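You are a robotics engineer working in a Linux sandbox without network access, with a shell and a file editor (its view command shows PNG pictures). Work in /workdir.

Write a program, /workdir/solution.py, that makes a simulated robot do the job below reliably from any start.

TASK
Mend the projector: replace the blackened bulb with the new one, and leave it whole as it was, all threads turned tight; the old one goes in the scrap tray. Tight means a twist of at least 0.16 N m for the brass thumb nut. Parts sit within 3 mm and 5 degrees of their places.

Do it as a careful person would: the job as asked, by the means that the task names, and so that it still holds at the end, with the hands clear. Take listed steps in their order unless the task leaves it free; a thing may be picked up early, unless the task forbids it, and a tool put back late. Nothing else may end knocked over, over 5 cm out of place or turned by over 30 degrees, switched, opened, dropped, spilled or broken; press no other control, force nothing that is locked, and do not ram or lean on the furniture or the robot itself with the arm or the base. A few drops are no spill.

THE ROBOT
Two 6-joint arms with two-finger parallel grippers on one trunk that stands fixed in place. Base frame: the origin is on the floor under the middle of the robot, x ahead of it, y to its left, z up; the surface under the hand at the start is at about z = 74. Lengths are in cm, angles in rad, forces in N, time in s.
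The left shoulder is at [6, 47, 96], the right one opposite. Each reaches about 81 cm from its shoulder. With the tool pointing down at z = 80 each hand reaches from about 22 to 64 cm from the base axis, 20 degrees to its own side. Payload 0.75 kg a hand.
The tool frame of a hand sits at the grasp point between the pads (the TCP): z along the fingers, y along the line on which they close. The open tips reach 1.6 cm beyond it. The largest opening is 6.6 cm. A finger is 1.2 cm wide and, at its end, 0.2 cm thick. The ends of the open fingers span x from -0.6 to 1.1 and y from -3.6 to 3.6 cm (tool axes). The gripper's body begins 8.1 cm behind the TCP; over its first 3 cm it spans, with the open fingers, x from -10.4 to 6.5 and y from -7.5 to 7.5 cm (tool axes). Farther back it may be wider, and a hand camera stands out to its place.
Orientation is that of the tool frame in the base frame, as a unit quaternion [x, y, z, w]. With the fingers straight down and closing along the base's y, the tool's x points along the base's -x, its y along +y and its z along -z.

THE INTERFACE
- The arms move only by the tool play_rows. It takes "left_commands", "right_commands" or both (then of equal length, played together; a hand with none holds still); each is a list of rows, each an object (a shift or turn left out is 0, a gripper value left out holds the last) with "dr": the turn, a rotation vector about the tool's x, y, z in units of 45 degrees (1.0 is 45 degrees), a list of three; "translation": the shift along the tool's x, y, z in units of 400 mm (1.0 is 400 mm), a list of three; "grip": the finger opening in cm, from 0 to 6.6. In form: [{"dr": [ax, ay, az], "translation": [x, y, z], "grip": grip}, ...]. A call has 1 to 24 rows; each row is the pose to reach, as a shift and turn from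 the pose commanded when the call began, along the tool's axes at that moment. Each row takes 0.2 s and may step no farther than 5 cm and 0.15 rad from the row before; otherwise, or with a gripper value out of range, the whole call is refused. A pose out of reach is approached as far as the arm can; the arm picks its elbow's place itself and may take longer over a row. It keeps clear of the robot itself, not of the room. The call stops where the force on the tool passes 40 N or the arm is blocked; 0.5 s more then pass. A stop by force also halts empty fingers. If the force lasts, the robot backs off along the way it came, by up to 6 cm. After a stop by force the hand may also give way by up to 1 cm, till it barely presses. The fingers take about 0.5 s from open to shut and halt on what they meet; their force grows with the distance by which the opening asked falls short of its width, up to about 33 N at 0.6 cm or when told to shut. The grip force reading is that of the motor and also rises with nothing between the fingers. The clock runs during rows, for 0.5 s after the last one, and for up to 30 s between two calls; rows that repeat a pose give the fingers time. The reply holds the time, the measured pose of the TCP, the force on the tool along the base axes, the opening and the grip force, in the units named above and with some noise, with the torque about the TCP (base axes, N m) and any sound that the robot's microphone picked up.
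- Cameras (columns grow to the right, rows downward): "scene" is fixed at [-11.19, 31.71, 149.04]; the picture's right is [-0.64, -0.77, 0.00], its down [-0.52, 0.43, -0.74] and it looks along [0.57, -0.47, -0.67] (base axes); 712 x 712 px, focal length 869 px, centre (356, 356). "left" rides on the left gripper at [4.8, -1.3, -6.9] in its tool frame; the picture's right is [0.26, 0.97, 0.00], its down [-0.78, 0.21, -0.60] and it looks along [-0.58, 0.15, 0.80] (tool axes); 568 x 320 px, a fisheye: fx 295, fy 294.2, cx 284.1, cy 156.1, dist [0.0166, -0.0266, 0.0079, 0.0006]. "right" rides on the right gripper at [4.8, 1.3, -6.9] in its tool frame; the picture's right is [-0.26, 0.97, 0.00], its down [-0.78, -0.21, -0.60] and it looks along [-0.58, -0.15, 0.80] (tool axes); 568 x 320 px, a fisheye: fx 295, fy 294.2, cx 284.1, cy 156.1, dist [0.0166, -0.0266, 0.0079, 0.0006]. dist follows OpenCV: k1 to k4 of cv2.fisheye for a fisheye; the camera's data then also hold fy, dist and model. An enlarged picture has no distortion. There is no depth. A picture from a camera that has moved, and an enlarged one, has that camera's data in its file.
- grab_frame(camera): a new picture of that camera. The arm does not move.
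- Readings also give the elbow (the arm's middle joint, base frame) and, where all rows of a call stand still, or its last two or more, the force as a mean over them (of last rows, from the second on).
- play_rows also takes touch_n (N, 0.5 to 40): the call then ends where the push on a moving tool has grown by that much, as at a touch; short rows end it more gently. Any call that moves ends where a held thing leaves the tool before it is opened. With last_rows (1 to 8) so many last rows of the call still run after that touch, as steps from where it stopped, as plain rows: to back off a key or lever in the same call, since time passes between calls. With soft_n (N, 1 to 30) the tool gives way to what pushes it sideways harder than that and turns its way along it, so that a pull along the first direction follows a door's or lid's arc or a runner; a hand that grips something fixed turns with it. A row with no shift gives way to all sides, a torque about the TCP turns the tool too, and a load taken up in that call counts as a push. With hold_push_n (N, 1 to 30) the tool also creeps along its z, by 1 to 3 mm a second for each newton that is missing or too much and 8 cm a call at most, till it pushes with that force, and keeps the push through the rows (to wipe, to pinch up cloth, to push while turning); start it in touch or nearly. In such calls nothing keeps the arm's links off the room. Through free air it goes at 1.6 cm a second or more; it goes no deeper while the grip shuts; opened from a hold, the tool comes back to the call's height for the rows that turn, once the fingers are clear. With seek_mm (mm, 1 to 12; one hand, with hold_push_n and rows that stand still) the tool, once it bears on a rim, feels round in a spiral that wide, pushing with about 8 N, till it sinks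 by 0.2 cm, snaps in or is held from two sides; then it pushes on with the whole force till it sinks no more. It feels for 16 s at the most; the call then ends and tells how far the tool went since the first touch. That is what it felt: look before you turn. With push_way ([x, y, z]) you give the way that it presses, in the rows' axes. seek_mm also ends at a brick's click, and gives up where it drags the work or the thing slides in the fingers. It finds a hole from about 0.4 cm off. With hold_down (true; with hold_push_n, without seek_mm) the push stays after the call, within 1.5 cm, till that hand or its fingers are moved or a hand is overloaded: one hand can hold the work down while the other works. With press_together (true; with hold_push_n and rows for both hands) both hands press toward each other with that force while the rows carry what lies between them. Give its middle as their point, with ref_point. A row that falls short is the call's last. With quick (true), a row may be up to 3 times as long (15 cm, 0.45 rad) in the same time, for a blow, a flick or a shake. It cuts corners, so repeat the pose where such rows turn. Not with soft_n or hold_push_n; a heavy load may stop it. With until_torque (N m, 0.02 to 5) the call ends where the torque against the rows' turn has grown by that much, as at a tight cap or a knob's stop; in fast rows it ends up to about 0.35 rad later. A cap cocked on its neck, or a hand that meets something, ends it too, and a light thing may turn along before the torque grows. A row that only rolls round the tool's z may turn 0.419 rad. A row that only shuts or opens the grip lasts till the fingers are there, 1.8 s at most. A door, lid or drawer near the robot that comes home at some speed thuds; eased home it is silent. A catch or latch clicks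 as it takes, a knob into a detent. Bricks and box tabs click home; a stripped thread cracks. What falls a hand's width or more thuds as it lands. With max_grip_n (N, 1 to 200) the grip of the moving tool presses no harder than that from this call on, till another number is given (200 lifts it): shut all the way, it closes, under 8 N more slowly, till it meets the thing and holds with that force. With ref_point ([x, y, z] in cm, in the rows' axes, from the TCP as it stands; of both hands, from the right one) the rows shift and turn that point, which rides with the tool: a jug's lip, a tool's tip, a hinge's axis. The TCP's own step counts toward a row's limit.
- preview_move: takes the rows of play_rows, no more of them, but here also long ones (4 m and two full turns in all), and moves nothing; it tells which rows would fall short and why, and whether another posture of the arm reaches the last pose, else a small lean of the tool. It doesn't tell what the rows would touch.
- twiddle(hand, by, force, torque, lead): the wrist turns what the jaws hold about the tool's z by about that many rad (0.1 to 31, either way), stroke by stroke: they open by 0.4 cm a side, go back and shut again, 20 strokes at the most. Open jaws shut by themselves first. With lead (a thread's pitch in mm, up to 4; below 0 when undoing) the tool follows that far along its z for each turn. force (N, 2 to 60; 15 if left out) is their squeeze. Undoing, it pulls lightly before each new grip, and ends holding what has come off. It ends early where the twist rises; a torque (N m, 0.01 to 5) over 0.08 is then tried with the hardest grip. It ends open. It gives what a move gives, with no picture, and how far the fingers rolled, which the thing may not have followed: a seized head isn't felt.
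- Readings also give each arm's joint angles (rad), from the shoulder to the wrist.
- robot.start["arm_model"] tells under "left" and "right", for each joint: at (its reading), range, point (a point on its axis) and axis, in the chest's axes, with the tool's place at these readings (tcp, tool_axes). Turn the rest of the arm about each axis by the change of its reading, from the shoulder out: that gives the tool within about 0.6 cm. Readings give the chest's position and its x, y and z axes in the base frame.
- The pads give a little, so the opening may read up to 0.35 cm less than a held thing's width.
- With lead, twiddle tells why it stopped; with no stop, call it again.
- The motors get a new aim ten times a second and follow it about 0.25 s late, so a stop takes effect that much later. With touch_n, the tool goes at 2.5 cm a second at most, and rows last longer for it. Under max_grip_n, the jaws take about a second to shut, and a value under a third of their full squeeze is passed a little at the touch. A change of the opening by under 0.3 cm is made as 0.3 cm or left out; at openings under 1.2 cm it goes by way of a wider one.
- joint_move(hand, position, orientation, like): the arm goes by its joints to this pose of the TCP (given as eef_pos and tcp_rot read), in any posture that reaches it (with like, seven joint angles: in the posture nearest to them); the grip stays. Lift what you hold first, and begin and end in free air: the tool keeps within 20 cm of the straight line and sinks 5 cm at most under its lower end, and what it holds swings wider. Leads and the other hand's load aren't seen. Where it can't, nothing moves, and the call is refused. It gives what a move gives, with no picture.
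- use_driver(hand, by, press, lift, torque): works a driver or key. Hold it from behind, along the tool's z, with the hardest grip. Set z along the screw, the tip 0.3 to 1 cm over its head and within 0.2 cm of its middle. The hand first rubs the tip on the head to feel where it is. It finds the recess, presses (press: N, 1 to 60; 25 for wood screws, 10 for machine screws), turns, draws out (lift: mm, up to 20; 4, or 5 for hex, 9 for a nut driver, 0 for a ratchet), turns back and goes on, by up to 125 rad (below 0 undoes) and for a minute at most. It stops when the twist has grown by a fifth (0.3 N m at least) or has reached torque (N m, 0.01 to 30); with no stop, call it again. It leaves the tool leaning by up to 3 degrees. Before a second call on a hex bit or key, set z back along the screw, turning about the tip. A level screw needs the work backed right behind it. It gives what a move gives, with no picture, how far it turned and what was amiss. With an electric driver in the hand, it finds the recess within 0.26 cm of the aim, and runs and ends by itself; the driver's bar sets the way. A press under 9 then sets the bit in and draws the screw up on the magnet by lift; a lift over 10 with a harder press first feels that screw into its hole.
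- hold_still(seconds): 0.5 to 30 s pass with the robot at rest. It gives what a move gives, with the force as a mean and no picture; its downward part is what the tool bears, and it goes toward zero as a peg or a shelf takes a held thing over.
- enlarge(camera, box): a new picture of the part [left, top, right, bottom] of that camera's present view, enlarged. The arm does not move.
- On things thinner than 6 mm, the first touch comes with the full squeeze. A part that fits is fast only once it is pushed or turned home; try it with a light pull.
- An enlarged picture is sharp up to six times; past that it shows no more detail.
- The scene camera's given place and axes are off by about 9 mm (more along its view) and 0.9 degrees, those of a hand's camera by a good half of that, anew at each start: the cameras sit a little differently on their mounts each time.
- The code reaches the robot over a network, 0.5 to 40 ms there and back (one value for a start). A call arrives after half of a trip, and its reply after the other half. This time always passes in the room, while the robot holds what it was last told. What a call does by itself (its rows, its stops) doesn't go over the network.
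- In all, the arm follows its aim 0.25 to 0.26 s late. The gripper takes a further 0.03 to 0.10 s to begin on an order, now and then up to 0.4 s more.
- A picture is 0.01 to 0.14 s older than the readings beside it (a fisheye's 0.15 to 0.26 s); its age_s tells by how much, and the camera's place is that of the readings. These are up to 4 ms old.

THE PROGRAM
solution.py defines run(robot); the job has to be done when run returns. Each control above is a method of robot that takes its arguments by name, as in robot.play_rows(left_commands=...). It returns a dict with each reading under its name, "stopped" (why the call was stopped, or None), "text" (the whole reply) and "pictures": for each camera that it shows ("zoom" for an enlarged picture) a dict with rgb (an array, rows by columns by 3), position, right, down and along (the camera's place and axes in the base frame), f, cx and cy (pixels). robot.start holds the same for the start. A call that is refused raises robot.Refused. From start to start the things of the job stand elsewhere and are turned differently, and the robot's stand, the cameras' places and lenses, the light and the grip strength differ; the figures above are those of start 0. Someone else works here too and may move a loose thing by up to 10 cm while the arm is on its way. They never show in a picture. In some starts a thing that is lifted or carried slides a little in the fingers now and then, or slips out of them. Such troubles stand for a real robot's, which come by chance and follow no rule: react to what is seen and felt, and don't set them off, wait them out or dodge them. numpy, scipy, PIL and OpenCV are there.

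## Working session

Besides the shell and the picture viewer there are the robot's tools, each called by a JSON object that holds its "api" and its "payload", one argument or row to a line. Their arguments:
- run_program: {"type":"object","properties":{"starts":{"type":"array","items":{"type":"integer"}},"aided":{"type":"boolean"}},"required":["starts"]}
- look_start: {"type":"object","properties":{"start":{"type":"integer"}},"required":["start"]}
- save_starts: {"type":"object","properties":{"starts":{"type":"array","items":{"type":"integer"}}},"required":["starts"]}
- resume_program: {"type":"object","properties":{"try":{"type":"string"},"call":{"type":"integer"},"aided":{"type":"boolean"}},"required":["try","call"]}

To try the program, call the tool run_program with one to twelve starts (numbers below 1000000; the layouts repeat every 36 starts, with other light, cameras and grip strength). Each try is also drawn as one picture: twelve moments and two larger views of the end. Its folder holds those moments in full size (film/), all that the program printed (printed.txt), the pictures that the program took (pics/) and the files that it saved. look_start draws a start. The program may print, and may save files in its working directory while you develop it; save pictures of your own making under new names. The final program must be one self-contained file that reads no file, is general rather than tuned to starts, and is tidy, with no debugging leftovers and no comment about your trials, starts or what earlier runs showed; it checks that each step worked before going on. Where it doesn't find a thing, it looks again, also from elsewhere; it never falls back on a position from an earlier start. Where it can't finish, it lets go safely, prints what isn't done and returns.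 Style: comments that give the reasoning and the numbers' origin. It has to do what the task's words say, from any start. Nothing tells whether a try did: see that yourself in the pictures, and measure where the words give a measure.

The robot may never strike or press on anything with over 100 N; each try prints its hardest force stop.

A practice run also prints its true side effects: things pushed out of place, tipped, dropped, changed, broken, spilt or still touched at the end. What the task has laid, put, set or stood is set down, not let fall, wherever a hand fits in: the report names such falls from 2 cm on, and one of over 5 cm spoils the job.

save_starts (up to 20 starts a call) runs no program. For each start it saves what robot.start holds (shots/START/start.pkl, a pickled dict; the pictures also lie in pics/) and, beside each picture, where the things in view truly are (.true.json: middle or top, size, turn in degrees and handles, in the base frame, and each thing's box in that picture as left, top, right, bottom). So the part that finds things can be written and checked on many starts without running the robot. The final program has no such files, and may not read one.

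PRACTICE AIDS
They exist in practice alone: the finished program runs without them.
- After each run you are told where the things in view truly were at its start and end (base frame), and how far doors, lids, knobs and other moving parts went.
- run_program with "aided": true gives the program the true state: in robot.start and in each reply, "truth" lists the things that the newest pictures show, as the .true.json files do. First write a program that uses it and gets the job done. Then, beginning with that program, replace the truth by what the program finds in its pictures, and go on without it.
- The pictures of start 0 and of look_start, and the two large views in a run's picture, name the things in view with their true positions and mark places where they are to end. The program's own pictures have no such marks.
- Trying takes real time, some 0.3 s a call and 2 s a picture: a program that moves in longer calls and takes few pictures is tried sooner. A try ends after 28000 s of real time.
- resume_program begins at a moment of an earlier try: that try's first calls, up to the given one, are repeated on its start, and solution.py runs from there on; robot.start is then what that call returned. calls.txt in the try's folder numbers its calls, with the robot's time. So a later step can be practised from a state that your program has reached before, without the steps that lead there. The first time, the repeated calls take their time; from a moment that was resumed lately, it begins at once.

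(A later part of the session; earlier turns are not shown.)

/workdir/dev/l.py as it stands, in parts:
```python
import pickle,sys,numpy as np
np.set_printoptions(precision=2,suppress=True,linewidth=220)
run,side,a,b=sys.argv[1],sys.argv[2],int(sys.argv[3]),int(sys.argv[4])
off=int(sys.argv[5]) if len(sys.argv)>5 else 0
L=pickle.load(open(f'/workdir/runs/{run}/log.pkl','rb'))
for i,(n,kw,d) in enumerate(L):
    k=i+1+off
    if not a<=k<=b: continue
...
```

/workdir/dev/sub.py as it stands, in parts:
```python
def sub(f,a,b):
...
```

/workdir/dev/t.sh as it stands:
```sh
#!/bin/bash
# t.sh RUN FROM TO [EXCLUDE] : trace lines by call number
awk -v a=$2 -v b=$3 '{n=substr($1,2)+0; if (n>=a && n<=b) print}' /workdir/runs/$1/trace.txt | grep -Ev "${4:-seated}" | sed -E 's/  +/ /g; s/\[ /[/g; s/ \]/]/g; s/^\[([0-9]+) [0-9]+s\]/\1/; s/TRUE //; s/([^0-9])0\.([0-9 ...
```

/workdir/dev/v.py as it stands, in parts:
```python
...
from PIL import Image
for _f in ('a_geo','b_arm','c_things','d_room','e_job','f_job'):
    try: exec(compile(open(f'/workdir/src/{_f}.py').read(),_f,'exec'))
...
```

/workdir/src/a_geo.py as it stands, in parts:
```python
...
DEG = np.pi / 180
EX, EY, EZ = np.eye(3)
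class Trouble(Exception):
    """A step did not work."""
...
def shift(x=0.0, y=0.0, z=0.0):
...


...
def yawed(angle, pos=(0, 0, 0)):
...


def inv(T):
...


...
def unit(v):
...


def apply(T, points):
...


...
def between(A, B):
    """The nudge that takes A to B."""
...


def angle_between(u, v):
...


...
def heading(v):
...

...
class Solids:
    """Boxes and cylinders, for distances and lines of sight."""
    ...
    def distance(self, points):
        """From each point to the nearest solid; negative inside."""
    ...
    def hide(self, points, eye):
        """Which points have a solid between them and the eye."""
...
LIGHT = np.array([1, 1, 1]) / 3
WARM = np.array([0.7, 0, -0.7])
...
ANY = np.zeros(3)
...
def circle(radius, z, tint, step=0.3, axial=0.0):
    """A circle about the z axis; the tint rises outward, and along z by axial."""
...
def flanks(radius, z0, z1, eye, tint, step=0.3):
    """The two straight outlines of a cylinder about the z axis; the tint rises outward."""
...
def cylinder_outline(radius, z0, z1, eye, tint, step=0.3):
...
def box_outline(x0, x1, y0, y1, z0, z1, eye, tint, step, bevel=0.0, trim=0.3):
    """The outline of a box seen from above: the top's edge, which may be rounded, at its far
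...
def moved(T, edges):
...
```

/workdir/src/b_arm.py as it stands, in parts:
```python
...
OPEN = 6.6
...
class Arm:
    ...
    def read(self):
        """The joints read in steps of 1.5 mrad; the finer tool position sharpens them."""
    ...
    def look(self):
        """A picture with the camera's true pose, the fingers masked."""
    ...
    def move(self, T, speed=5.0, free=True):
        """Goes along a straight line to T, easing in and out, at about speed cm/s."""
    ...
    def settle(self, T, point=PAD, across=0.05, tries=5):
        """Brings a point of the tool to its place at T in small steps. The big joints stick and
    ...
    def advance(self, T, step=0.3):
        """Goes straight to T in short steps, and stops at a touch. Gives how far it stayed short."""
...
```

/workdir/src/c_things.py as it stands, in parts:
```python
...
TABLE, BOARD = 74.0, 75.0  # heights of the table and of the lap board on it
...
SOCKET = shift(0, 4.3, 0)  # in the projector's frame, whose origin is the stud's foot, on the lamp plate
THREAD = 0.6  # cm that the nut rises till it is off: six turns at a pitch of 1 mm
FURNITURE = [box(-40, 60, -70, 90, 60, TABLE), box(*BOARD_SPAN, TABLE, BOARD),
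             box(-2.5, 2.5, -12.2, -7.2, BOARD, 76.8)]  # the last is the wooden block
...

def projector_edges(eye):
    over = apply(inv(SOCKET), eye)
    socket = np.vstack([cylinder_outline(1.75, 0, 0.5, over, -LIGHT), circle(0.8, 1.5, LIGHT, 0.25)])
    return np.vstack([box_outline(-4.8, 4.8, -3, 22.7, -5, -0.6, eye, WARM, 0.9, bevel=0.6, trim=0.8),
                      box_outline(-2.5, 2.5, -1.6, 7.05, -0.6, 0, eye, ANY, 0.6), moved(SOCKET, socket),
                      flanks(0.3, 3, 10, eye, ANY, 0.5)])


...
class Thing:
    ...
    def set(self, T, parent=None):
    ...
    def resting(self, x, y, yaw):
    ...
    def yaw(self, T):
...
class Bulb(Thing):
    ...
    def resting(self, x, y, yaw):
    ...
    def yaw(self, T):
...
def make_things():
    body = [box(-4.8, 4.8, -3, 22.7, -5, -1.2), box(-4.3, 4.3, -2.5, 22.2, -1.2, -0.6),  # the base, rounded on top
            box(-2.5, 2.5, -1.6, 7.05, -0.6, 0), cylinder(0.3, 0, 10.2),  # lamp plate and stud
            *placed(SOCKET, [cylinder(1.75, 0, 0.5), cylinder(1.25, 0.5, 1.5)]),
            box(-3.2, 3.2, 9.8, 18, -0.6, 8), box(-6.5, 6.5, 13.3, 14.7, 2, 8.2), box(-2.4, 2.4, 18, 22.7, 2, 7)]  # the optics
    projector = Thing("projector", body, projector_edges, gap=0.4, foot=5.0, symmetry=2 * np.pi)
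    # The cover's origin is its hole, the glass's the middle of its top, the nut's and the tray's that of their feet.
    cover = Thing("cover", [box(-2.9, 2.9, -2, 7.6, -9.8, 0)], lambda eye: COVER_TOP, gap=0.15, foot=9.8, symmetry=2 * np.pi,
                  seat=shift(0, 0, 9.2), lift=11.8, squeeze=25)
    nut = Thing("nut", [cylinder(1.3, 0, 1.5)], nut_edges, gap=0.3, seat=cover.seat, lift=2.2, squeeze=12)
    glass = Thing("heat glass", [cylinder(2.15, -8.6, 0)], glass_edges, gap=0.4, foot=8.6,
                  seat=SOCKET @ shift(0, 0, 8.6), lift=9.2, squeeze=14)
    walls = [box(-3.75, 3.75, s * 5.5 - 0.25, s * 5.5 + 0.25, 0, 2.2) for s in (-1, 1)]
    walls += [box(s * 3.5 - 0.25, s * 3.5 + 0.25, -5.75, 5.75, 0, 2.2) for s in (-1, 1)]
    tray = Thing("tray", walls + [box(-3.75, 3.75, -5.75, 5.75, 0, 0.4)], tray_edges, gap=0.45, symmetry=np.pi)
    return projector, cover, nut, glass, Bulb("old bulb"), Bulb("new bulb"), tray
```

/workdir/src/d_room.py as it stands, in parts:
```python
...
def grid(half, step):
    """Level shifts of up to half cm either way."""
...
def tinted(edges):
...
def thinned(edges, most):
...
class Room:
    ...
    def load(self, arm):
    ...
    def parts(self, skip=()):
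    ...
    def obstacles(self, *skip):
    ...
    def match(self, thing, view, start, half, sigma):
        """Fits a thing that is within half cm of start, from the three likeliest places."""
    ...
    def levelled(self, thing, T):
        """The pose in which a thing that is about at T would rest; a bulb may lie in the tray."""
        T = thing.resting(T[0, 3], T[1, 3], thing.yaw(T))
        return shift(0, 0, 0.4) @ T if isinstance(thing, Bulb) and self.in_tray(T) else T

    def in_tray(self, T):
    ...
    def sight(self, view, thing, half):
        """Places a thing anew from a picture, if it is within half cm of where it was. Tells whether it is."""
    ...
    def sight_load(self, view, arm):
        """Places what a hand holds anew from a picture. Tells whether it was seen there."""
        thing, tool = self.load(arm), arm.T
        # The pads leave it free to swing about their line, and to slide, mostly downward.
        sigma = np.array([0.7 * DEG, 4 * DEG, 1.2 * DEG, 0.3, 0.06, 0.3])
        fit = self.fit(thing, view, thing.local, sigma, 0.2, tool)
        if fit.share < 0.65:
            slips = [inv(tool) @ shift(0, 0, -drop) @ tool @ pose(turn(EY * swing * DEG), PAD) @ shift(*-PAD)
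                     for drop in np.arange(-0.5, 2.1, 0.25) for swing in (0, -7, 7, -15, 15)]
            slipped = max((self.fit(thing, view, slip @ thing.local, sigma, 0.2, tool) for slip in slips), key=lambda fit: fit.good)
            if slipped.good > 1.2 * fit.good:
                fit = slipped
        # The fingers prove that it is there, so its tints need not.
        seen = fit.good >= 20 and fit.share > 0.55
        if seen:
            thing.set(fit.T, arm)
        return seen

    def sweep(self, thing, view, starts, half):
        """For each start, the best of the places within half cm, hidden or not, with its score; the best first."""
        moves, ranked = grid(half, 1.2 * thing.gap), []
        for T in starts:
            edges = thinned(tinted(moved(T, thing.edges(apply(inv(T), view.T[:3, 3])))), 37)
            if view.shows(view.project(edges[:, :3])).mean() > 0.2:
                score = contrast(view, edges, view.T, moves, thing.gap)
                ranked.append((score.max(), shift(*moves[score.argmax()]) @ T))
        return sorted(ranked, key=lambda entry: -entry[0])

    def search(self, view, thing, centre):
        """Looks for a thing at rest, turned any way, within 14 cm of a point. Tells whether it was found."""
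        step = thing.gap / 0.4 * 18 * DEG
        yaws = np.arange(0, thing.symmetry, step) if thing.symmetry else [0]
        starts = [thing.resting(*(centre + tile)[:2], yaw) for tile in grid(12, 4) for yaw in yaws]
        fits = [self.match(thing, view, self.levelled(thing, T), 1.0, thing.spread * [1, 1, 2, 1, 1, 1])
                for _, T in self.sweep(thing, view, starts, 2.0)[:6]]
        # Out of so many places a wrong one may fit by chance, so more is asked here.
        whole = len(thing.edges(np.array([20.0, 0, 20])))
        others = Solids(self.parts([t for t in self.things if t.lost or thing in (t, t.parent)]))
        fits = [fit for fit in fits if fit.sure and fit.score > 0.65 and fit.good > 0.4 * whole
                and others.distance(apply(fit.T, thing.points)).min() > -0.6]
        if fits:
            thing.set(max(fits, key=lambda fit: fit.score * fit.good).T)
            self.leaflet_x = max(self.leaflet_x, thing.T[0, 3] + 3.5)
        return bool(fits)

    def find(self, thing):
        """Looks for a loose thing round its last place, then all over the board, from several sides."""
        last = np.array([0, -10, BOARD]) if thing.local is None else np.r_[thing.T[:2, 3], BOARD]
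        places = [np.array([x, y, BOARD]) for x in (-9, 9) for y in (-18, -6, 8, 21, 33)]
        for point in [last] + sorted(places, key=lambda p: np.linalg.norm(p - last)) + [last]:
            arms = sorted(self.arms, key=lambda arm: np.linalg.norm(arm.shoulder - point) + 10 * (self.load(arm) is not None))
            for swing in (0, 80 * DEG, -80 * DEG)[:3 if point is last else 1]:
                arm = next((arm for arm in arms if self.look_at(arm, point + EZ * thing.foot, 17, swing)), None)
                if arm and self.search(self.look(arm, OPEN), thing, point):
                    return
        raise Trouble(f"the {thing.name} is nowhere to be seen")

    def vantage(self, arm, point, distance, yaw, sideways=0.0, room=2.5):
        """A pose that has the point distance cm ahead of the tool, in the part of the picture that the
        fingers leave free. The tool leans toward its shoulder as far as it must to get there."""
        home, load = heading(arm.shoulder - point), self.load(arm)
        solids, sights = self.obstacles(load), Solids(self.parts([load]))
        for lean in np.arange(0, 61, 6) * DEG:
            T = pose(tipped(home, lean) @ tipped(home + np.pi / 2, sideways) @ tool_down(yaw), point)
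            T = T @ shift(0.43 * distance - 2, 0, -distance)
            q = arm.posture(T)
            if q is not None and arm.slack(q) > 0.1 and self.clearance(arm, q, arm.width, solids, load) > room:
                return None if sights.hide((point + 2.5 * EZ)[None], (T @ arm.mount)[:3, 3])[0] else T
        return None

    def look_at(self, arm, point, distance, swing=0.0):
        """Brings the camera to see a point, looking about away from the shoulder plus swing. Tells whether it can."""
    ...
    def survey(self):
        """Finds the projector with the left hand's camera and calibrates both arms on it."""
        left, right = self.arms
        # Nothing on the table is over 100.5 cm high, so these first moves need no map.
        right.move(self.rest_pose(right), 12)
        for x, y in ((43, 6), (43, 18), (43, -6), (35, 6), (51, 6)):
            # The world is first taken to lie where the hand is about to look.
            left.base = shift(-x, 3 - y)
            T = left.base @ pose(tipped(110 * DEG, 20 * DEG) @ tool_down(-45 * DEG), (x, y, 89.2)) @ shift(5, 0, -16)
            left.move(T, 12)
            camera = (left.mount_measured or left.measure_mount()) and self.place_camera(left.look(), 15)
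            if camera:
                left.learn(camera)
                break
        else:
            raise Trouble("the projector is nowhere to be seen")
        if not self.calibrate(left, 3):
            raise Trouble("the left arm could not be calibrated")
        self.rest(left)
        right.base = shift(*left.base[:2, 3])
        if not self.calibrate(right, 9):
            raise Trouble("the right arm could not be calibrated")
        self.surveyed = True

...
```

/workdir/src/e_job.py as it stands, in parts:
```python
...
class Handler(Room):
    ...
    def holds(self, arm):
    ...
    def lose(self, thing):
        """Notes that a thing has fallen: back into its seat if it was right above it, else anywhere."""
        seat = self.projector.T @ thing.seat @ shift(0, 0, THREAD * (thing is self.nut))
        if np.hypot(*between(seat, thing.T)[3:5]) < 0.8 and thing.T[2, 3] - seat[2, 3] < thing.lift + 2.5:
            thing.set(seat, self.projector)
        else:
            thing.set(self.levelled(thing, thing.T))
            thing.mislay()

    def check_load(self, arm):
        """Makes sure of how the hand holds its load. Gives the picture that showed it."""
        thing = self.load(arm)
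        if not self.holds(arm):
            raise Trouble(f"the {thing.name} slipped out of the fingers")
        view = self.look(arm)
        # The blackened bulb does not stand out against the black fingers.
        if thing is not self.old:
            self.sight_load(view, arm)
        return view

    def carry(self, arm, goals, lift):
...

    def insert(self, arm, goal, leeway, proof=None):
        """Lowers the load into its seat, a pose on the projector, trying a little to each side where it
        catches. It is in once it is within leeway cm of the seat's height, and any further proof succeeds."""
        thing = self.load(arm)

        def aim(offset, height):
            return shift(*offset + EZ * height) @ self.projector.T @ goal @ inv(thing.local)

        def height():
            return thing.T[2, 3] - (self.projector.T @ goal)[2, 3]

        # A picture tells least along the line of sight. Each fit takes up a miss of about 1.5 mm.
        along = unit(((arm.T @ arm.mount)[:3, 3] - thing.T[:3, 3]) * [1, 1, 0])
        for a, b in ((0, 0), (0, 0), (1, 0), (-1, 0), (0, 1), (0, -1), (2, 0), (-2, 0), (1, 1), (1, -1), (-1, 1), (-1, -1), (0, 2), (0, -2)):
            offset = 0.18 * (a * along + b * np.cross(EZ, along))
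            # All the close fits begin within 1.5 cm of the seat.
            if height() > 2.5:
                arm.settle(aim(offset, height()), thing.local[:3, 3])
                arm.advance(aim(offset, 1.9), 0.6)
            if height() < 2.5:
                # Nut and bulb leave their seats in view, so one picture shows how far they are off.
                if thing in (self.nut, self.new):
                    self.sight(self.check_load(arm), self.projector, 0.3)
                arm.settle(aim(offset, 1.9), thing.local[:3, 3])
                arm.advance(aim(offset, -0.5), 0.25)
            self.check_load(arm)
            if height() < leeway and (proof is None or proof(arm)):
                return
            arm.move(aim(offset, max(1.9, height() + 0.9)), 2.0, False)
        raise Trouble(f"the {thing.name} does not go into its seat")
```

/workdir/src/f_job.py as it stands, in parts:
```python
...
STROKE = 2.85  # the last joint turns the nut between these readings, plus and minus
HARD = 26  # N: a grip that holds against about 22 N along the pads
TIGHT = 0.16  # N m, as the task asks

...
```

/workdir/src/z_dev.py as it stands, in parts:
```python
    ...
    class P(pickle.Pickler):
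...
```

```bash
cd /workdir && W=200 dev/t.sh 020_start40 47 76 'seated' | cut -c1-150; python3 dev/l.py 020_start40 left 55 61 | cut -c1-200; W=200 dev/t.sh 020_start54 62 71 'seated' | cut -c1-150;  python3 dev/l.py 020_start54 left 66 71 | cut -c1-200
```

```text
47 travel left [-.46 .4 94.84] q [.92 .84 .65 -.01 1.56 -2.84] err [-.38 -.18 -.42] .1s
48 match projector OK 186 192 .92 [0. 9.8 82.6] y-90 t0 err [.08 -.02 .03]
51 match projector OK 135 148 .90 [0. 9.8 82.6] y-90 t0 err [.11 -.02 .02]
61 advance left [-.34 .31 91.36] short .61 F [-3.3 3.3 0.] err [.31 -.36 .67]
61 TROUBLE the fingers met something short of the nut
64 ===== 2 unscrew the nut
65 travel left [-.39 .36 94.83] q [.91 .85 .61 0. 1.56 -2.85] err [.2 -.27 .3] .0s
67 match projector OK 195 202 .93 [0. 9.8 82.6] y-90 t0 err [.06 -.05 .03]
70 match projector OK 136 150 .93 [0. 9.8 82.6] y-90 t0 err [.07 -.02 .02]
74 advance left [-.37 .3 91.39] short .01 F [-5.1 6.8 .1] err [-.03 .06 0.]
75 match projector OK 120 139 .85 [0. 9.8 82.6] y-90 t0 err [.12 -.03 .02]
76 pinch nut 2.51 pad in thing [-.03 -.02 .6]
55 122.9 lef=4 [ 0.01 -0.08 90.84] q [  912   887   631     5  1558 -2854] daim [  0 -13   6  -2 -17  -6] lag [ -4 -28  -6   4   1   2] F [4.5, -6.8, -0.1] Mz -0.01 w 4.21 0.1 
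56 124.2 lef=4 [-0.07  0.06 91.47] q [  912   885   613     5  1583 -2848] daim [ 0 -9  0 -4 13  7] lag [ -4 -36  13   0 -10   2] F [-0.5, 1.3, -3.8] Mz -0.05 w 4.21 0.0 
57 125.3 lef=3 [ 0.22 -0.27 91.37] q [  912   884   619     5  1557 -2848] daim [  0  37  -6   1 -10  -4] lag [-3  2  1  1  6 -1] F [0.5, 0.3, 1.4] Mz 0.0 w 4.21 0.0 
58 127.1 lef=6 [ 0.16 -0.13 90.89] q [  912   891   621     4  1560 -2848] daim [ 0  5  4 -2 -4 -1] lag [-3  0  3  1 -1 -2] F [-4.5, 5.4, -0.4] Mz 0.01 w 4.21 0.0 
59 128.8 lef=6 [ 0.2  -0.21 90.45] q [  912   892   635     4  1543 -2848] daim [ 0  5  4  1 -7 -1] lag [-3  4 -7  2  9 -3] F [2.2, -3.4, 2.9] Mz -0.01 w 4.21 0.1 
60 130.5 lef=6 [ 0.41 -0.45 90.27] q [  912   898   629     3  1532 -2848] daim [  0   5 -12   0  -7  -1] lag [ -3   3 -14   2  14  -3] F [-1.6, 2.0, -0.9] Mz -0.01 w 4.21 0.0 
61 132.2 lef=6 [ 0.43 -0.44 90.59] q [  912   901   614     2  1545 -2848] daim [0 0 0 0 0 0] lag [-3  0  1  3  0 -3] F [-3.3, 3.3, 0.0] Mz 0.01 w 4.21 0.0 
63 match projector OK 138 150 .95 [0. 9.8 82.6] y-90 t0 err [.14 -.04 .06]
71 advance left [-.32 .14 91.46] short .61 F [.2 -.3 1.2] err [-0. -.16 .61]
71 TROUBLE the fingers met something short of the nut
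66 141.9 lef=4 [-0.13  0.11 91.08] q [  655   868   647    70  1570 -2848] daim [  0   5 -16  -2  16  -2] lag [  3 -24  -2  -7  -4  -3] F [-0.4, 0.9, -1.7] Mz -0.01 w 4.2 0.0 
67 143.3 lef=4 [ 0.12 -0.04 91.35] q [  656   867   639    66  1564 -2850] daim [  0  -9   5  -1 -18  -2] lag [  2 -33  10  -4 -16  -3] F [0.3, -0.2, -1.5] Mz -0.01 w 4.2 0.0 
68 144.5 lef=3 [ 0.17 -0.27 91.39] q [  657   878   618    68  1572 -2848] daim [  0  37 -18   6  13   1] lag [  0  -7  13   0 -10  -4] F [-3.1, 2.2, 0.4] Mz 0.0 w 4.2 0.1 
69 146.3 lef=6 [ 0.06 -0.17 90.54] q [  657   880   642    68  1557 -2848] daim [ -3  11  15  -5 -10  -1] lag [-2  2  5 -4 -5 -5] F [-0.1, -0.2, 0.7] Mz 0.01 w 4.2 0.0 
70 148.1 lef=6 [ 0.14 -0.13 90.7 ] q [  657   885   628    66  1567 -2848] daim [  0  11 -26   2  14   0] lag [-2  8 -7 -1 -2 -5] F [-3.9, 2.8, 0.4] Mz 0.02 w 4.2 0.0 
71 149.8 lef=6 [ 0.15 -0.25 90.6 ] q [  656   890   621    70  1568 -2848] daim [0 0 0 4 0 0] lag [-2  3 -1 -1 -2 -5] F [0.2, -0.3, 1.2] Mz 0.01 w 4.2 0.1 
```

```bash
cd /workdir && grep "=====" runs/020_start41/trace.txt | tail -4 | cut -c1-60; W=200 dev/t.sh 020_start41 578 660 'seated|travel right' | cut -c1-150 | head -34
```

```text
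[578 1059s] ===== 12 put the nut on the stud
[765 1377s] ===== 13 turn the nut tight
[786 1411s] ===== 12 put the nut on the stud
[817 1486s] ===== 12 put the nut on the stud
578 ===== 12 put the nut on the stud
578 plan nut 4.2 .8s ('left', 'lean 1', array([-0. , -0. , .5]))
580 travel left [-6.64 36.15 80.48] q [.22 .19 2.32 -.02 .61 2.61] err [-.11 -.32 -.16] .5s
581 match nut OK 51 51 .97 [-6.2 35.9 75.7] y102 t0 err [-.21 -.05 .07]
584 match nut OK 46 51 .97 [-6.2 35.9 75.7] y102 t0 err [-.24 -.05 .01]
593 advance left [-6.74 36.11 76.97] short .03 F [-3. .9 2.2] err [-.21 -.09 .02]
594 pinch nut 2.56 pad in thing [-.11 .13 .49]
596 load nut OK 32 32 .58 w 2.56 [-6.3 35.7 78.3] y101 t1 err [-.16 -.05 -.13]
599 travel left [-.52 -.41 93.38] q [.9 .71 .93 -.03 1.43 -.24] err [.02 .15 -.33] .8s
600 load nut OK 34 34 .90 w 2.56 [-.7 .1 91.4] y-101 t0 err [.06 -.02 -.14]
600 height nut 1.40 [-.7 .1 91.4] y-
601 match projector OK 107 110 .95 [-.3 9.7 82.6] y-92 t0 err [-.01 .03 .03]
602 load nut OK 33 34 .89 w 2.56 [-.7 .1 91.4] y-101 t0 err [.09 -.04 -.18]
602 height nut 1.24 [-.7 .1 91.4] y-
602 match projector OK 108 110 .95 [-.3 9.7 82.6] y-92 t0 err [-.01 .03 .02]
613 advance left [-.5 -.35 91.3] short .62 F [2.2 -3.5 10.2] err [-.05 .07 .62]
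614 load nut NO 15 22 .17 w 2.48 [-.5 -.5 90.6] y-111 t32 err [-.17 .51 -.5]
614 height nut .13 [-.5 -.5 90.6] y-
615 spun left -1.847 lag -.003 twist -.039 F [6.4 -6.7 6.8] w 2.48 pad [-.06 -.08 .61] [-1.2 -.4 90.6] y157 t35 err
617 pull True [91.93, 91.93, 92.91] [-1.2 -.4 91.6] y157 t34 err [.59 .33 -.07]
620 load nut NO 17 35 .22 w 2.45 [-.2 -.4 92.6] y-111 t33 err [-.19 .49 -.53]
620 match projector OK 105 106 .79 [-.4 9.7 82.6] y-92 t0 err [.07 .05 .02]
634 advance left [-.56 -.34 91.29] short .61 F [2.9 -3.8 10.5] err [.06 -.07 .61]
635 load nut NO 15 22 .21 w 2.45 [-.4 -.6 90.6] y-111 t33 err [-.18 .47 -.53]
635 height nut .11 [-.4 -.6 90.6] y-
636 spun left -1.843 lag -.005 twist -.005 F [1.9 -3.7 4.8] w 2.45 pad [-.01 -.17 .62] [-1.3 -.5 90.6] y157 t35 err
638 pull True [91.94, 91.94, 92.94] [-1.1 -.5 91.6] y157 t35 err [.44 .45 -.06]
641 load nut NO 17 32 .27 w 2.45 [-.2 -.5 92.6] y-111 t33 err [-.24 .52 -.52]
641 match projector OK 104 106 .83 [-.4 9.7 82.6] y-92 t0 err [.07 .03 .01]
653 advance left [-.71 -.23 91.28] short .64 F [.6 -2.1 7.1] err [.06 -.01 .64]
654 load nut NO 15 22 .21 w 2.45 [-.6 -.5 90.6] y-112 t33 err [-.15 .54 -.52]
654 height nut .13 [-.6 -.5 90.6] y-
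655 spun left -1.845 lag -.004 twist -.015 F [-2.7 2.5 -1.5] w 2.45 pad [.1 .13 .66] [-1.1 -.2 90.7] y157 t35 err
657 pull True [91.96, 91.96, 92.7] [-1.2 -.2 91.4] y157 t35 err [.51 .12 -.14]
```

```bash
cd /workdir && for s in 37 38 42 45 46 47 61; do echo "$s:"; awk '/===== 12/{f=1} /===== 13/{f=0} f' runs/020_start$s/trace.txt | grep -E "advance|height|load nut" | tail -n +3 | tail -5 | sed -E 's/  +/ /g; s/\[ /[/g; s/ \]/]/g; s/^\[([0-9]+) [0-9]+s\]/\1/; s/TRUE //; s/([^0-9])0\.([0-9])/\1.\2/g' | grep -v height| cut -c1-150; done
```

```text
37:
559 load nut OK 31 31 .90 d [-.07 .01 .09] [.02 .54 -0.] w 2.56 [-.1 0. 92.2] y-58 t1 err [.11 .01 -.17]
561 load nut OK 31 31 .90 d [-0. 0. .01] [0. .32 -0.] w 2.56 [-.1 0. 92.2] y-58 t1 err [.11 0. -.18]
572 advance left [-.21 -.01 90.93] short .96 F [2.3 -3.6 9.] err [.05 .01 .96]
573 load nut OK 31 32 .89 d [-.1 0. .04] [-0. .79 0.] w 2.52 [-.2 0. 90.5] y-62 t0 err [.12 -.09 -.14]
38:
521 load nut OK 29 31 .85 d [.01 .01 -0.] [-.03 .75 0.] w 2.5 [.3 .4 91.8] y3 t1 err [.05 .01 -.05]
523 load nut OK 31 31 .85 d [.01 .01 -0.] [-.04 .94 .01] w 2.5 [.3 .4 91.8] y3 t1 err [.06 .02 -.05]
540 advance left [-.1 -.32 90.83] short .77 F [-3.7 4.8 5.7] err [.13 -.23 .75]
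541 load nut OK 32 32 .87 d [.15 -0. -.11] [-.02 .09 0.] w 2.46 [-.2 0. 90.5] y4 t0 err [.1 -.1 -.2]
42:
539 load nut OK 28 30 .87 d [-.06 .01 .06] [0. -.02 -0.] w 2.52 [-.8 0. 92.6] y-45 t2 err [-.01 .05 -.29]
541 load nut OK 28 30 .90 d [-.02 -.01 .03] [-.01 .04 0.] w 2.52 [-.8 0. 92.6] y-45 t2 err [.01 .07 -.32]
552 advance right [-.81 -.1 90.94] short .79 F [.2 .8 6.6] err [0. .14 .79]
553 load nut OK 28 30 .89 d [-.03 -0. .02] [.01 .83 -0.] w 2.52 [-.9 -.1 90.5] y-45 t0 err [.04 .01 -.24]
45:
548 load nut OK 31 31 .92 d [-.04 .02 .15] [.03 .13 -0.] w 2.52 [-.6 -.1 92.1] y-153 t1 err [.1 .01 -.1]
550 load nut OK 31 31 .90 d [-.01 0. .02] [0. .16 -0.] w 2.52 [-.6 -.1 92.1] y-153 t1 err [.11 0. -.12]
563 advance left [-.51 -.02 91.01] short .80 F [.2 -.1 10.9] err [.06 -.09 .8]
564 load nut OK 31 31 .84 d [.07 -.01 -.11] [-.04 .49 0.] w 2.52 [-.6 0. 90.5] y-153 t0 err [.1 -.03 -.12]
46:
522 load nut OK 28 30 .93 d [-0. 0. .01] [-.01 .45 .01] w 2.51 [0. .3 91.8] y29 t1 err [0. -.04 -.14]
534 advance left [-.28 -.15 90.82] short .96 F [4.6 -7.5 7.] err [.04 -.1 .96]
535 load nut OK 28 30 .88 d [-.02 .01 .03] [-.02 .73 .01] w 2.51 [-.3 -.1 90.5] y25 t0 err [.02 -.05 -.08]
47:
614 load nut OK 31 31 .81 d [-.03 .02 .07] [-.01 .12 0.] w 2.54 [-.3 .4 92.1] y-62 t0 err [.01 -.03 -.05]
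616 load nut OK 31 32 .81 d [-.02 0. .03] [-.02 .31 0.] w 2.54 [-.3 .4 92.1] y-62 t0 err [.03 -.05 -.08]
629 advance left [-.25 -.28 90.74] short .81 F [.9 -1.3 8.9] err [.1 -.15 .81]
630 load nut OK 31 31 .87 d [.07 -.02 -.12] [-.06 .01 .01] w 2.54 [-.4 -.1 90.5] y-62 t0 err [.09 -.03 -.09]
61:
559 load nut OK 32 33 .83 d [-.02 0. .02] [-0. .18 0.] w 2.56 [-.3 .2 92.] y115 t1 err [.05 .05 -.1]
561 load nut OK 32 33 .83 d [-.01 .01 .02] [-.01 .22 0.] w 2.56 [-.3 .2 92.] y115 t1 err [.07 .04 -.12]
576 advance left [-.13 -.29 90.89] short .88 F [-5.9 4.9 7.3] err [.26 -.22 .87]
577 load nut OK 30 31 .93 d [.19 -0. -.02] [-.01 .01 0.] w 2.52 [-.3 -.2 90.5] y125 t0 err [.12 -.03 -.14]
```

```bash
cd /workdir && W=150 dev/t.sh 020_start45 370 384 'seated' | head -9; W=150 dev/t.sh 020_start45 456 470 'seated' | head -8;  W=150 dev/t.sh 020_start47 168 178 'seated' | head -7; echo; W=150 dev/t.sh 020_start37 262 277 'seated' | head -8;  W=150 dev/t.sh 020_start46 294 302 'seated' | head -5; W=150 dev/t.sh 020_start43 258 280 'seated' | head -9
```

```text
372 advance left [-6.02 29.99 81.84] short -.01 F [1.4 .2 1.9] err [.01 -.06 -.01]
373 pinch heat glass 4.24 pad in thing [.01 -.03 -3.02]
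375 load heat glass OK 98 100 .60 w 4.24 [-6.2 30.1 82.1] y-29 t0 err [-.16 -.06 -.28]
376 STOP play_rows stopped in row 8 (left hand): the held thing left the tool; the commanded pose is now the measured one
376 TROUBLE stopped in row 8 (left hand): the held thing left the tool
381 ===== 10 put the heat glass back
382 travel left [-11.57 32.02 100.6] q [.4 -.28 2.03 -.04 1.43 .03] err [-.25 -.06 .37] .1s
384 match heat glass OK 119 137 .73 [-6.1 30. 79.3] y-32 t0 err [-.24 -.04 -.05]
384 match heat glass NO 49 138 .57 [-6.1 30. 79.3] y-32 t0 err [1.16 -.2 .01]
457 advance left [2.98 32.73 83.19] short -.02 F [1. -.8 1.7] err [-.02 .04 -.02]
458 pinch cover 5.75 pad in thing [-.02 2.77 -3.06]
460 load cover OK 155 160 1.00 w 5.75 [3.3 33.2 82.2] y-135 t0 err [-.15 -.02 -.15]
461 STOP play_rows stopped in row 8 (left hand): the held thing left the tool; the commanded pose is now the measured one
461 heard: thud
461 TROUBLE stopped in row 8 (left hand): the held thing left the tool
465 ===== 11 put the cover back
466 travel left [-3.41 32.63 101.8] q [.29 -.04 1.75 -.04 1.47 .02] err [-.08 .05 .1] .1s
169 advance left [-.36 2.42 87.73] short .20 F [-4.2 4.1 .2] err [.03 .09 .19]
170 pinch cover 5.75 pad in thing [.03 2.9 -2.81]
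171 STOP play_rows stopped in row 9 (left hand): the held thing left the tool; the commanded pose is now the measured one
171 TROUBLE stopped in row 9 (left hand): the held thing left the tool
175 ===== 4 set the cover aside
175 plan cover 2.8 .2s ('left', 'lean 1', array([-0. , 2.8, -3.]))
176 travel left [-.35 2.52 93.24] q [.84 .65 1.01 .01 1.47 -.79] err [-.1 -.06 .61] .1s

263 advance left [-12.54 38.16 77.89] short .85 F [-.3 0. 9.5] err [.21 .02 .84]
267 match old bulb NO 0 17 .13 [-12.8 36.4 75.3] y156 t90 err [-.99 -.52 -.05]
269 travel left [-18.53 37.95 93.25] q [.33 -.72 2.59 -.07 1.29 -.03] err [.1 .3 .02] .2s
270 match old bulb OK 56 68 .88 [-12.8 36.4 75.3] y156 t90 err [-.02 .1 -.1]
270 match old bulb OK 40 68 .77 [-12.8 36.4 75.3] y156 t90 err [-.32 .24 -.04]
270 match old bulb NO 32 69 .56 [-12.8 36.4 75.3] y156 t90 err [8.46 -1.4 .98]
270 match old bulb NO 11 17 .80 [-12.8 36.4 75.3] y156 t90 err [7.05 -7.86 .93]
270 match old bulb NO 23 70 .51 [-12.8 36.4 75.3] y156 t90 err [-.64 1.37 -.05]
294 match old bulb OK 42 68 .75 [-6.8 -14.2 76.7] y41 t90 err [-.6 -.07 -.05]
294 match old bulb NO 14 35 .70 [-6.8 -14.2 76.7] y41 t90 err [9.8 12.13 -.45]
294 match old bulb NO 37 69 .76 [-6.8 -14.2 76.7] y41 t90 err [-.89 -.32 -.04]
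294 match old bulb NO 17 26 .81 [-6.8 -14.2 76.7] y41 t90 err [8.48 11.5 -.47]
294 match old bulb NO 16 30 .59 [-6.8 -14.2 76.7] y41 t90 err [9.11 11.69 -.42]
259 travel right [-14.73 -53.85 106.12] q [-.07 -.49 2.04 -.03 1.6 -.05] err [-.02 .19 -.13] .1s
261 travel left [-8.2 -12.64 83.37] q [1.01 .71 1.73 2.57 .49 -2.22] err [.16 .08 -.03] .2s
263 match tray OK 29 30 .82 [-7.6 -15. 76.1] y174 t0 err [.02 -.06 -.02]
268 advance left [-7.94 -12.69 78.54] short 2.48 F [-1.7 1.1 7.5] err [.12 -.57 2.44]
268 TROUBLE something is under the old bulb
272 ===== 7 lay the old bulb in the tray
273 travel left [-8.18 -13.04 84.11] q [1.02 .68 1.66 2.13 .31 -2.49] err [-.18 .11 -.46] .1s
275 match tray OK 24 24 .80 [-7.6 -15. 76.1] y174 t0 err [.07 -.07 -.03]
```

```bash
cd /workdir && cat > dev/s1.py <<'EOF'
import pickle,glob,sys,numpy as np
for r in sorted(glob.glob('/workdir/runs/'+sys.argv[1])):
    try: L=pickle.load(open(r+'/log.pkl','rb'))
    except Exception: continue
    for i,(n,kw,d) in enumerate(L):
        if d.get('stopped') and 'left the tool' in d['stopped']:
            side='left' if 'left_commands' in kw else 'right'
            g=[j for j in range(i) if 'max_grip_n' in L[j][1]]
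            if not g: continue
            j=g[-1]; P=lambda k:np.array(L[k][2][side+'_eef_pos'])
            w=L[j][2][side+'_gripper_width']
            nm={2:'nut/bulb',4:'glass',5:'cover'}.get(int(w),w)
            after=[(t['name'][-8:],t['centre'],t.get('tilt')) for t in d.get('truth') or [] if 'centre' in t and any(k in t['name'] for k in {'nut/bulb':('nut','bulb'),'glass':('glass',),'cover':('cover',)}.get(nm,()))]
            print(r[14:],i,nm,L[j][1]['max_grip_n'],'moved',(P(i)-P(j)).round(1),'dt %.1f'%(d['time_s']-L[j][2]['time_s']),'thud' in d['text'],after)
EOF
python3 dev/s1.py '*' | cut -c1-210
```

```text
009_start0 91 nut/bulb 12 moved [ 1.5  1.2 -0. ] dt 2.6 False [('new bulb', [32.1, -2.3, 76.3], 90), ('humb nut', [35.9, 4.9, 90.5], 0)]
016_start20 244 glass 14.0 moved [-0.2  0.1  9.1] dt 4.2 False [('at glass', [36.8, 19.4, 84.3], 0)]
017_start18 187 nut/bulb 12.0 moved [ 1.6  1.8 -0.3] dt 9.6 False [('new bulb', [50.8, 4.2, 76.2], 90), ('humb nut', [51.4, 10.0, 90.5], 0)]
017_start4 160 nut/bulb 12.0 moved [ 0.6  1.2 -0.4] dt 9.6 False [('new bulb', [34.6, -9.3, 76.3], 90), ('humb nut', [41.7, -0.5, 90.5], 0)]
017_start4 161 nut/bulb 12.0 moved [ 0.9  1.4 -0.4] dt 10.3 False [('new bulb', [34.6, -9.3, 76.3], 90), ('humb nut', [41.7, -0.6, 90.5], 0)]
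018_start0 114 nut/bulb 12.0 moved [ 0.2 -0.7  1.3] dt 6.4 False [('new bulb', [32.1, -2.3, 76.3], 90), ('humb nut', [36.7, 5.0, 90.4], 0)]
018_start0 139 nut/bulb 12.0 moved [ 0.1 -0.3  2.3] dt 7.5 False [('new bulb', [32.1, -2.3, 76.3], 90), ('humb nut', [36.7, 5.0, 90.5], 0)]
018_start2 115 nut/bulb 12.0 moved [ 0.3 -0.2  2.8] dt 8.4 False [('new bulb', [38.4, -0.7, 76.3], 90), ('humb nut', [36.7, 5.1, 90.4], 0)]
018_start20 120 nut/bulb 12.0 moved [ 0.2 -0.4  2.8] dt 8.8 False [('new bulb', [47.2, 8.9, 76.0], 107), ('humb nut', [36.7, 15.1, 90.4], 0)]
018_start3 140 nut/bulb 12.0 moved [0.1 0.1 1.9] dt 21.7 False [('new bulb', [47.6, 5.0, 76.3], 90), ('humb nut', [41.7, 15.1, 90.5], 0)]
018_start4 117 nut/bulb 12.0 moved [0.8 0.2 0.9] dt 14.5 False [('new bulb', [34.5, -9.2, 76.3], 90), ('humb nut', [41.6, 0.1, 90.5], 0)]
018_start7 114 nut/bulb 12.0 moved [ 0.2 -0.7  1.1] dt 6.1 False [('new bulb', [49.7, -5.1, 76.2], 91), ('humb nut', [41.8, 5.0, 90.4], 0)]
018_start7 146 nut/bulb 12.0 moved [ 0.3 -0.4  2.8] dt 7.3 False [('new bulb', [49.7, -5.1, 76.2], 91), ('humb nut', [41.7, 5.0, 90.5], 0)]
020_start40 146 nut/bulb 26.0 moved [ 0.7  1.6 -0.1] dt 6.7 False [('new bulb', [34.5, -9.3, 76.3], 90), ('humb nut', [41.0, 0.0, 90.5], 0)]
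020_start40 171 nut/bulb 26.0 moved [ 0.5 -0.2 -0. ] dt 7.1 False [('new bulb', [34.5, -9.2, 76.3], 90), ('humb nut', [39.0, 0.1, 90.5], 0)]
020_start45 375 glass 14.0 moved [ 0. -0. 10.] dt 6.2 False [('at glass', [35.6, 35.1, 79.3], 0)]
020_start45 460 cover 25.0 moved [ 1.  -0.  17.4] dt 5.5 True [('ed cover', [48.2, 37.8, 79.9], 0)]
020_start47 170 cover 25.0 moved [-0.   0.1  5.4] dt 2.9 False [('ed cover', [41.4, 7.9, 84.3], 0)]
```

```bash
cd /workdir && for r in runs/020_*; do echo -n "${r:14}: $(grep -c ' load .* OK' $r/trace.txt)/$(grep -c ' load .* NO' $r/trace.txt)  "; done; echo; grep -h ' load .* NO' runs/020_start{37,38,42,43,45,46,47,54,61}/trace.txt | cut -c1-150; for r in runs/020_*; do echo -n "${r:14}: "; grep "height" $r/trace.txt | awk '{printf "%s %s ", substr($4,1,1), ($4=="heat"||$4=="new")?$6:$5}' | cut -c1-150; done; for s in 37 46; do grep -B3 -m1 TROUBLE runs/020_start$s/trace.txt | cut -c1-170; done
```

```text
37: 24/0  38: 24/0  40: 0/0  41: 25/15  42: 30/0  43: 38/0  44: 8/0  45: 24/0  46: 25/0  47: 27/0  54: 19/0  61: 28/0  
37: n 0.38 h -0.12 c 1.03 c 0.82 c 0.77 c 1.47 c 0.14 n 0.42 
38: n 0.25 h -0.18 c 0.78 c 0.18 n 0.35 
40: 41: n 1.25 n 0.25 h -0.15 c 0.13 n 1.40 n 1.24 n 0.13 n 0.11 n 0.13 n 0.10 n 0.09 n 0.14 n 0.12 n -0.04 
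42: n 1.68 n 1.41 n 0.20 h -0.06 c 0.16 n 0.27 
43: n 1.47 n 1.54 n 0.30 h -0.09 c 0.82 c 0.70 c 0.58 c 0.65 c 1.43 c 0.58 c 0.76 c 1.46 c 0.90 c 0.73 c 0.73 c 1.11 c 1.42 c 0.76 
44: 45: n 0.25 h -0.17 c -0.03 n 0.41 
46: n 0.37 h 0.52 h 0.50 h 0.01 c 0.29 n 1.70 n 1.67 n 0.43 
47: n 1.55 n 0.38 h -0.14 c 0.10 n 0.42 
54: n 1.59 n 1.42 n 0.32 h -0.00 
61: n 1.73 n 1.68 n 0.43 h -0.19 c 0.12 n 0.38 
[270 550s] plan old bulb 7.6 1.3s ('left', 'lean 75', array([0.15, 0.28, 1.45]))
[272 561s] travel left [-11.19  38.5   80.48] q [ 0.04  0.12  2.47  0.17  0.86 -2.16] err [-0.26 -0.25 -0.02] 0.1s
[273 561s]  match old bulb NO 33 63 0.65 d [ 0.37  0.17 -0.03] [ 0.02 -0.01 -2.26] TRUE [-12.8  36.4  75.3] y156 t90 err [ 0.35  0.27 -0.08]
[273 561s] TROUBLE the old bulb is not where it was
[294 578s] plan new bulb 4.7 0.3s ('right', 'lean 50', array([ 0.15, -0.  ,  1.37]))
[296 588s] travel right [-7.65 -6.65 80.65] q [ 1.13  0.52  1.91 -1.24  0.53  1.99] err [0.27 0.12 0.27] 0.1s
[297 588s]  match new bulb NO 57 66 0.35 d [-0.08  0.   -0.03] [-0.03  0.1  -0.64] TRUE [-2.9 -5.2 76.3] y108 t90 err [-0.45  0.06 -0.08]
[297 588s] TROUBLE the new bulb is not where it was
```

```bash
cd /workdir && ls runs/020_start46 runs/020_start46/film | head -50 | tr '\n' ' '; cat runs/020_start46/printed.txt | head -30 | cut -c1-300
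```

```text
runs/020_start46: calls.txt film film.png log.pkl pics printed.txt s0_0.state s10_367.state s11_449.state s12_505.state s13_541.state s14_657.state s1_40.state s2_46.state s3_142.state s4_159.state s5_192.state s6_231.state s7_266.state s8_294.state s9_344.state solution.py trace.txt  runs/020_start46/film: 00_0s.png 01_47s.png 02_95s.png 03_142s.png 04_202s.png 05_285s.png 06_395s.png 07_547s.png 08_750s.png 09_880s.png 10_1033s.png 11_1209s.png trouble stand the new bulb in the socket the new bulb is not where it was
done
```

```bash
cd /workdir && cp -r src src_020 && cat > /tmp/e1.py <<'EOF'
exec(open('dev/sub.py').read())
# ---- things
sub('c_things','''THREAD = 0.6  # cm that the nut rises till it is off: six turns at a pitch of 1 mm''',
'''THREAD = 0.612  # cm that the nut rises till it is off: six turns at a pitch of 1 mm, and a little for slip''')
sub('c_things','''def projector_edges(eye):
    over = apply(inv(SOCKET), eye)
    socket = np.vstack([cylinder_outline(1.75, 0, 0.5, over, -LIGHT), circle(0.8, 1.5, LIGHT, 0.25)])
    return np.vstack([box_outline(-4.8, 4.8, -3, 22.7, -5, -0.6, eye, WARM, 0.9, bevel=0.6, trim=0.8),
                      box_outline(-2.5, 2.5, -1.6, 7.05, -0.6, 0, eye, ANY, 0.6), moved(SOCKET, socket),
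                      flanks(0.3, 3, 10, eye, ANY, 0.5)])
''','''def base_edges(eye):
    return box_outline(-4.8, 4.8, -3, 22.7, -5, -0.6, eye, WARM, 0.9, bevel=0.6, trim=0.8)


def projector_edges(eye):
    over = apply(inv(SOCKET), eye)
    socket = np.vstack([cylinder_outline(1.75, 0, 0.5, over, -LIGHT), circle(0.8, 1.5, LIGHT, 0.25)])
    return np.vstack([base_edges(eye), box_outline(-2.5, 2.5, -1.6, 7.05, -0.6, 0, eye, ANY, 0.6),
                      moved(SOCKET, socket), flanks(0.3, 3, 10, eye, ANY, 0.5)])
''')
sub('c_things','seat=cover.seat, lift=2.2, squeeze=12)','seat=cover.seat, lift=3.0, squeeze=HARD)')
sub('c_things','''FURNITURE = [''','''HARD = 26  # N: a grip that holds against about 22 N along the pads
FURNITURE = [''')
sub('f_job','''HARD = 26  # N: a grip that holds against about 22 N along the pads
''','')
# ---- room
sub('d_room','''        """The pose in which a thing that is about at T would rest; a bulb may lie in the tray."""
        T = thing.resting(T[0, 3], T[1, 3], thing.yaw(T))
        return shift(0, 0, 0.4) @ T if isinstance(thing, Bulb) and self.in_tray(T) else T
''','''        """The pose in which a thing that is about at T would rest. A bulb may lie in the tray, the nut on anything."""
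        rest = thing.resting(T[0, 3], T[1, 3], thing.yaw(T))
        if thing is self.nut:
            plumb = np.linspace(T[:3, 3] + 0.7 * EZ, rest[:3, 3] - 0.1 * EZ, 300)
            rest[2, 3] = plumb[(Solids(self.parts([thing])).distance(plumb) < 0).argmax(), 2]
        return shift(0, 0, 0.4) @ rest if isinstance(thing, Bulb) and self.in_tray(rest) else rest
''')
sub('d_room','for swing in (0, -7, 7, -15, 15)]','for swing in (0, -7, 7, -15, 15, -30, 30)]')
sub('d_room','''        moves, ranked = grid(half, 1.2 * thing.gap), []
        for T in starts:
            edges = thinned(tinted(moved(T, thing.edges(apply(inv(T), view.T[:3, 3])))), 37)
''','''        moves, ranked = grid(half, 1.2 * thing.gap), []
        outline = base_edges if thing is self.projector else thing.edges
        for T in starts:
            edges = thinned(tinted(moved(T, outline(apply(inv(T), view.T[:3, 3])))), 37)
''')
sub('d_room','''        step = thing.gap / 0.4 * 18 * DEG
        yaws = np.arange(0, thing.symmetry, step) if thing.symmetry else [0]
        starts = [thing.resting(*(centre + tile)[:2], yaw) for tile in grid(12, 4) for yaw in yaws]
        fits = [self.match(thing, view, self.levelled(thing, T), 1.0, thing.spread * [1, 1, 2, 1, 1, 1])
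                for _, T in self.sweep(thing, view, starts, 2.0)[:6]]
''','''        # The projector is so long that its turn needs fine steps, but it cannot have turned far.
        if thing is self.projector:
            yaws = thing.yaw(thing.T) + np.arange(-30, 31, 3) * DEG
        else:
            yaws = np.arange(0, thing.symmetry, thing.gap * 45 * DEG) if thing.symmetry else [0]
        half = 2.0 if thing.symmetry else 1.0
        starts = [self.levelled(thing, shift(0, 0, 20) @ thing.resting(*(centre + tile)[:2], yaw))
                  for tile in grid(14 - half, 2 * half) for yaw in yaws]
        guesses = [T for _, T in self.sweep(thing, view, starts, half)[:6]] + [thing.T] * (thing.local is not None)
        fits = [self.match(thing, view, self.levelled(thing, T), 1.0, thing.spread * [1, 1, 2, 1, 1, 1]) for T in guesses]
''')
sub('d_room','''            self.leaflet_x = max(self.leaflet_x, thing.T[0, 3] + 3.5)
        return bool(fits)
''','''            self.leaflet_x = max(self.leaflet_x, thing.T[0, 3] + 3.5)
        return bool(fits)

    def in_seat(self, view, thing):
        """Looks whether a thing that was lost near its seat sits there. Tells whether it does."""
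        if thing.local is None or self.above_seat(thing) is None or not self.sight(view, self.projector, 1.5):
            return False
        fit = self.fit(thing, view, self.projector.T @ thing.seat, np.array([0.3 * DEG, 0.3 * DEG, 1.5 * DEG, 0.1, 0.1, 0.4]), 0.5)
        if fit.sure and fit.score > 0.65:
            thing.set(fit.T, self.projector)
        return not thing.lost

    def above_seat(self, thing):
        """How high a thing is above its seat, or None if it is somewhere else."""
        offset = None if thing.seat is None else between(self.projector.T @ thing.seat, thing.T)[3:]
        return offset[2] if offset is not None and np.hypot(*offset[:2]) < 1 else None
''')
sub('d_room','''        last = np.array([0, -10, BOARD]) if thing.local is None else np.r_[thing.T[:2, 3], BOARD]
        places = [np.array([x, y, BOARD]) for x in (-9, 9) for y in (-18, -6, 8, 21, 33)]
''','''        last = np.array([0, -10, BOARD]) if thing.local is None else self.levelled(thing, thing.T)[:3, 3]
        places = [np.array([x, y, BOARD + thing.foot]) for x in (-9, 9) for y in (-18, -6, 8, 21, 33)]
''')
sub('d_room','''                arm = next((arm for arm in arms if self.look_at(arm, point + EZ * thing.foot, 17, swing)), None)
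                if arm and self.search(self.look(arm, OPEN), thing, point):
                    return
''','''                arm = next((arm for arm in arms if self.look_at(arm, point, 17, swing)), None)
                view = arm and self.look(arm, OPEN)
                if view and (self.in_seat(view, thing) or self.search(view, thing, point)):
                    return
''')
sub('d_room','''        home, load = heading(arm.shoulder - point), self.load(arm)
        solids, sights = self.obstacles(load), Solids(self.parts([load]))
''','''        home, load, mark = heading(arm.shoulder - point), self.load(arm), (point + 2.5 * EZ)[None]
        solids, sights = self.obstacles(load), Solids(self.parts([load]))
''')
sub('d_room','''                return None if sights.hide((point + 2.5 * EZ)[None], (T @ arm.mount)[:3, 3])[0] else T
''','''                return None if sights.distance(mark)[0] > 0 and sights.hide(mark, (T @ arm.mount)[:3, 3])[0] else T
''')
sub('d_room','''        left, right = self.arms
        # Nothing on the table is over 100.5 cm high, so these first moves need no map.
''','''        left, right = self.arms
        for arm in self.arms:
            if arm.sightings:
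                self.rest(arm)
            arm.sightings = []
        # Nothing on the table is over 100.5 cm high, so these first moves need no map.
''')
# ---- handler
sub('e_job','''        seat = self.projector.T @ thing.seat @ shift(0, 0, THREAD * (thing is self.nut))
        if np.hypot(*between(seat, thing.T)[3:5]) < 0.8 and thing.T[2, 3] - seat[2, 3] < thing.lift + 2.5:
            thing.set(seat, self.projector)
''','''        height = self.above_seat(thing)
        if height is not None and height < thing.lift + 2.5:
            thing.set(self.projector.T @ thing.seat @ shift(0, 0, THREAD * (thing is self.nut)), self.projector)
''')
sub('e_job','''        """Makes sure of how the hand holds its load. Gives the picture that showed it."""
        thing = self.load(arm)
        if not self.holds(arm):
            raise Trouble(f"the {thing.name} slipped out of the fingers")
        view = self.look(arm)
        # The blackened bulb does not stand out against the black fingers.
        if thing is not self.old:
            self.sight_load(view, arm)
        return view
''','''        """Makes sure that the hand holds its load, and looks how. Gives the picture if that showed it."""
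        thing = self.load(arm)
        if not self.holds(arm):
            raise Trouble(f"the {thing.name} slipped out of the fingers")
        # The blackened bulb does not stand out against the black fingers.
        view = thing is not self.old and self.look(arm)
        return view and self.sight_load(view, arm) and view
''')
s=open('src/e_job.py').read(); i=s.index('    def insert(')
s=s[:i]+'''    def insert(self, arm, goal, leeway, proof=None):
        """Lowers the load into its seat, a pose on the projector, trying a little to each side where it
        catches. It is in once it is within leeway cm of the seat's height, and any further proof succeeds."""
        thing = self.load(arm)
        axis = thing.local[:3, 2]

        def aim(height):
            return shift(*offset + EZ * height) @ self.projector.T @ yawed(twist * DEG) @ goal @ inv(thing.local)

        def height():
            return thing.T[2, 3] - (self.projector.T @ goal)[2, 3]

        def check():
            view = self.check_load(arm)
            if not view or angle_between(axis, thing.local[:3, 2]) > 10 * DEG:
                raise Trouble(f"the {thing.name} has swung in the fingers")
            return view

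        # A picture tells least along the line of sight. Each fit takes up a miss of about 1.5 mm,
        # which at the cover's far end is a twist about the stud of not much over a degree.
        along = unit(((arm.T @ arm.mount)[:3, 3] - thing.T[:3, 3]) * [1, 1, 0])
        twists = [(0, 0, 1.5), (0, 0, -1.5)] if thing is self.cover else []
        for a, b, twist in [(0, 0, 0)] * 2 + twists + [(1, 0, 0), (-1, 0, 0), (0, 1, 0), (0, -1, 0), (2, 0, 0), (-2, 0, 0)]:
            offset = 0.18 * (a * along + b * np.cross(EZ, along))
            # All the close fits begin within 1.5 cm of the seat.
            if height() > 3.5:
                arm.settle(aim(height()), thing.local[:3, 3])
                arm.advance(aim(1.9), 0.6)
            if height() < 3.5:
                # Nut and bulb leave their seats in view, so one picture shows how far they are off.
                if thing in (self.nut, self.new):
                    self.sight(check(), self.projector, 0.3)
                arm.settle(aim(1.9), thing.local[:3, 3])
                arm.advance(aim(-0.5), 0.25)
            check()
            if height() < leeway and (proof is None or proof(arm)):
                return
            arm.move(aim(max(1.9, height() + 0.9)), 2.0, False)
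        raise Trouble(f"the {thing.name} does not go into its seat")
'''
open('src/e_job.py','w').write(s)
EOF
python3 /tmp/e1.py; cat dev/sub.py
```

```text
def sub(f,a,b):
    f='/workdir/src/'+f+'.py'
    s=open(f).read(); assert s.count(a)==1,(f,a,s.count(a)); open(f,'w').write(s.replace(a,b))
```

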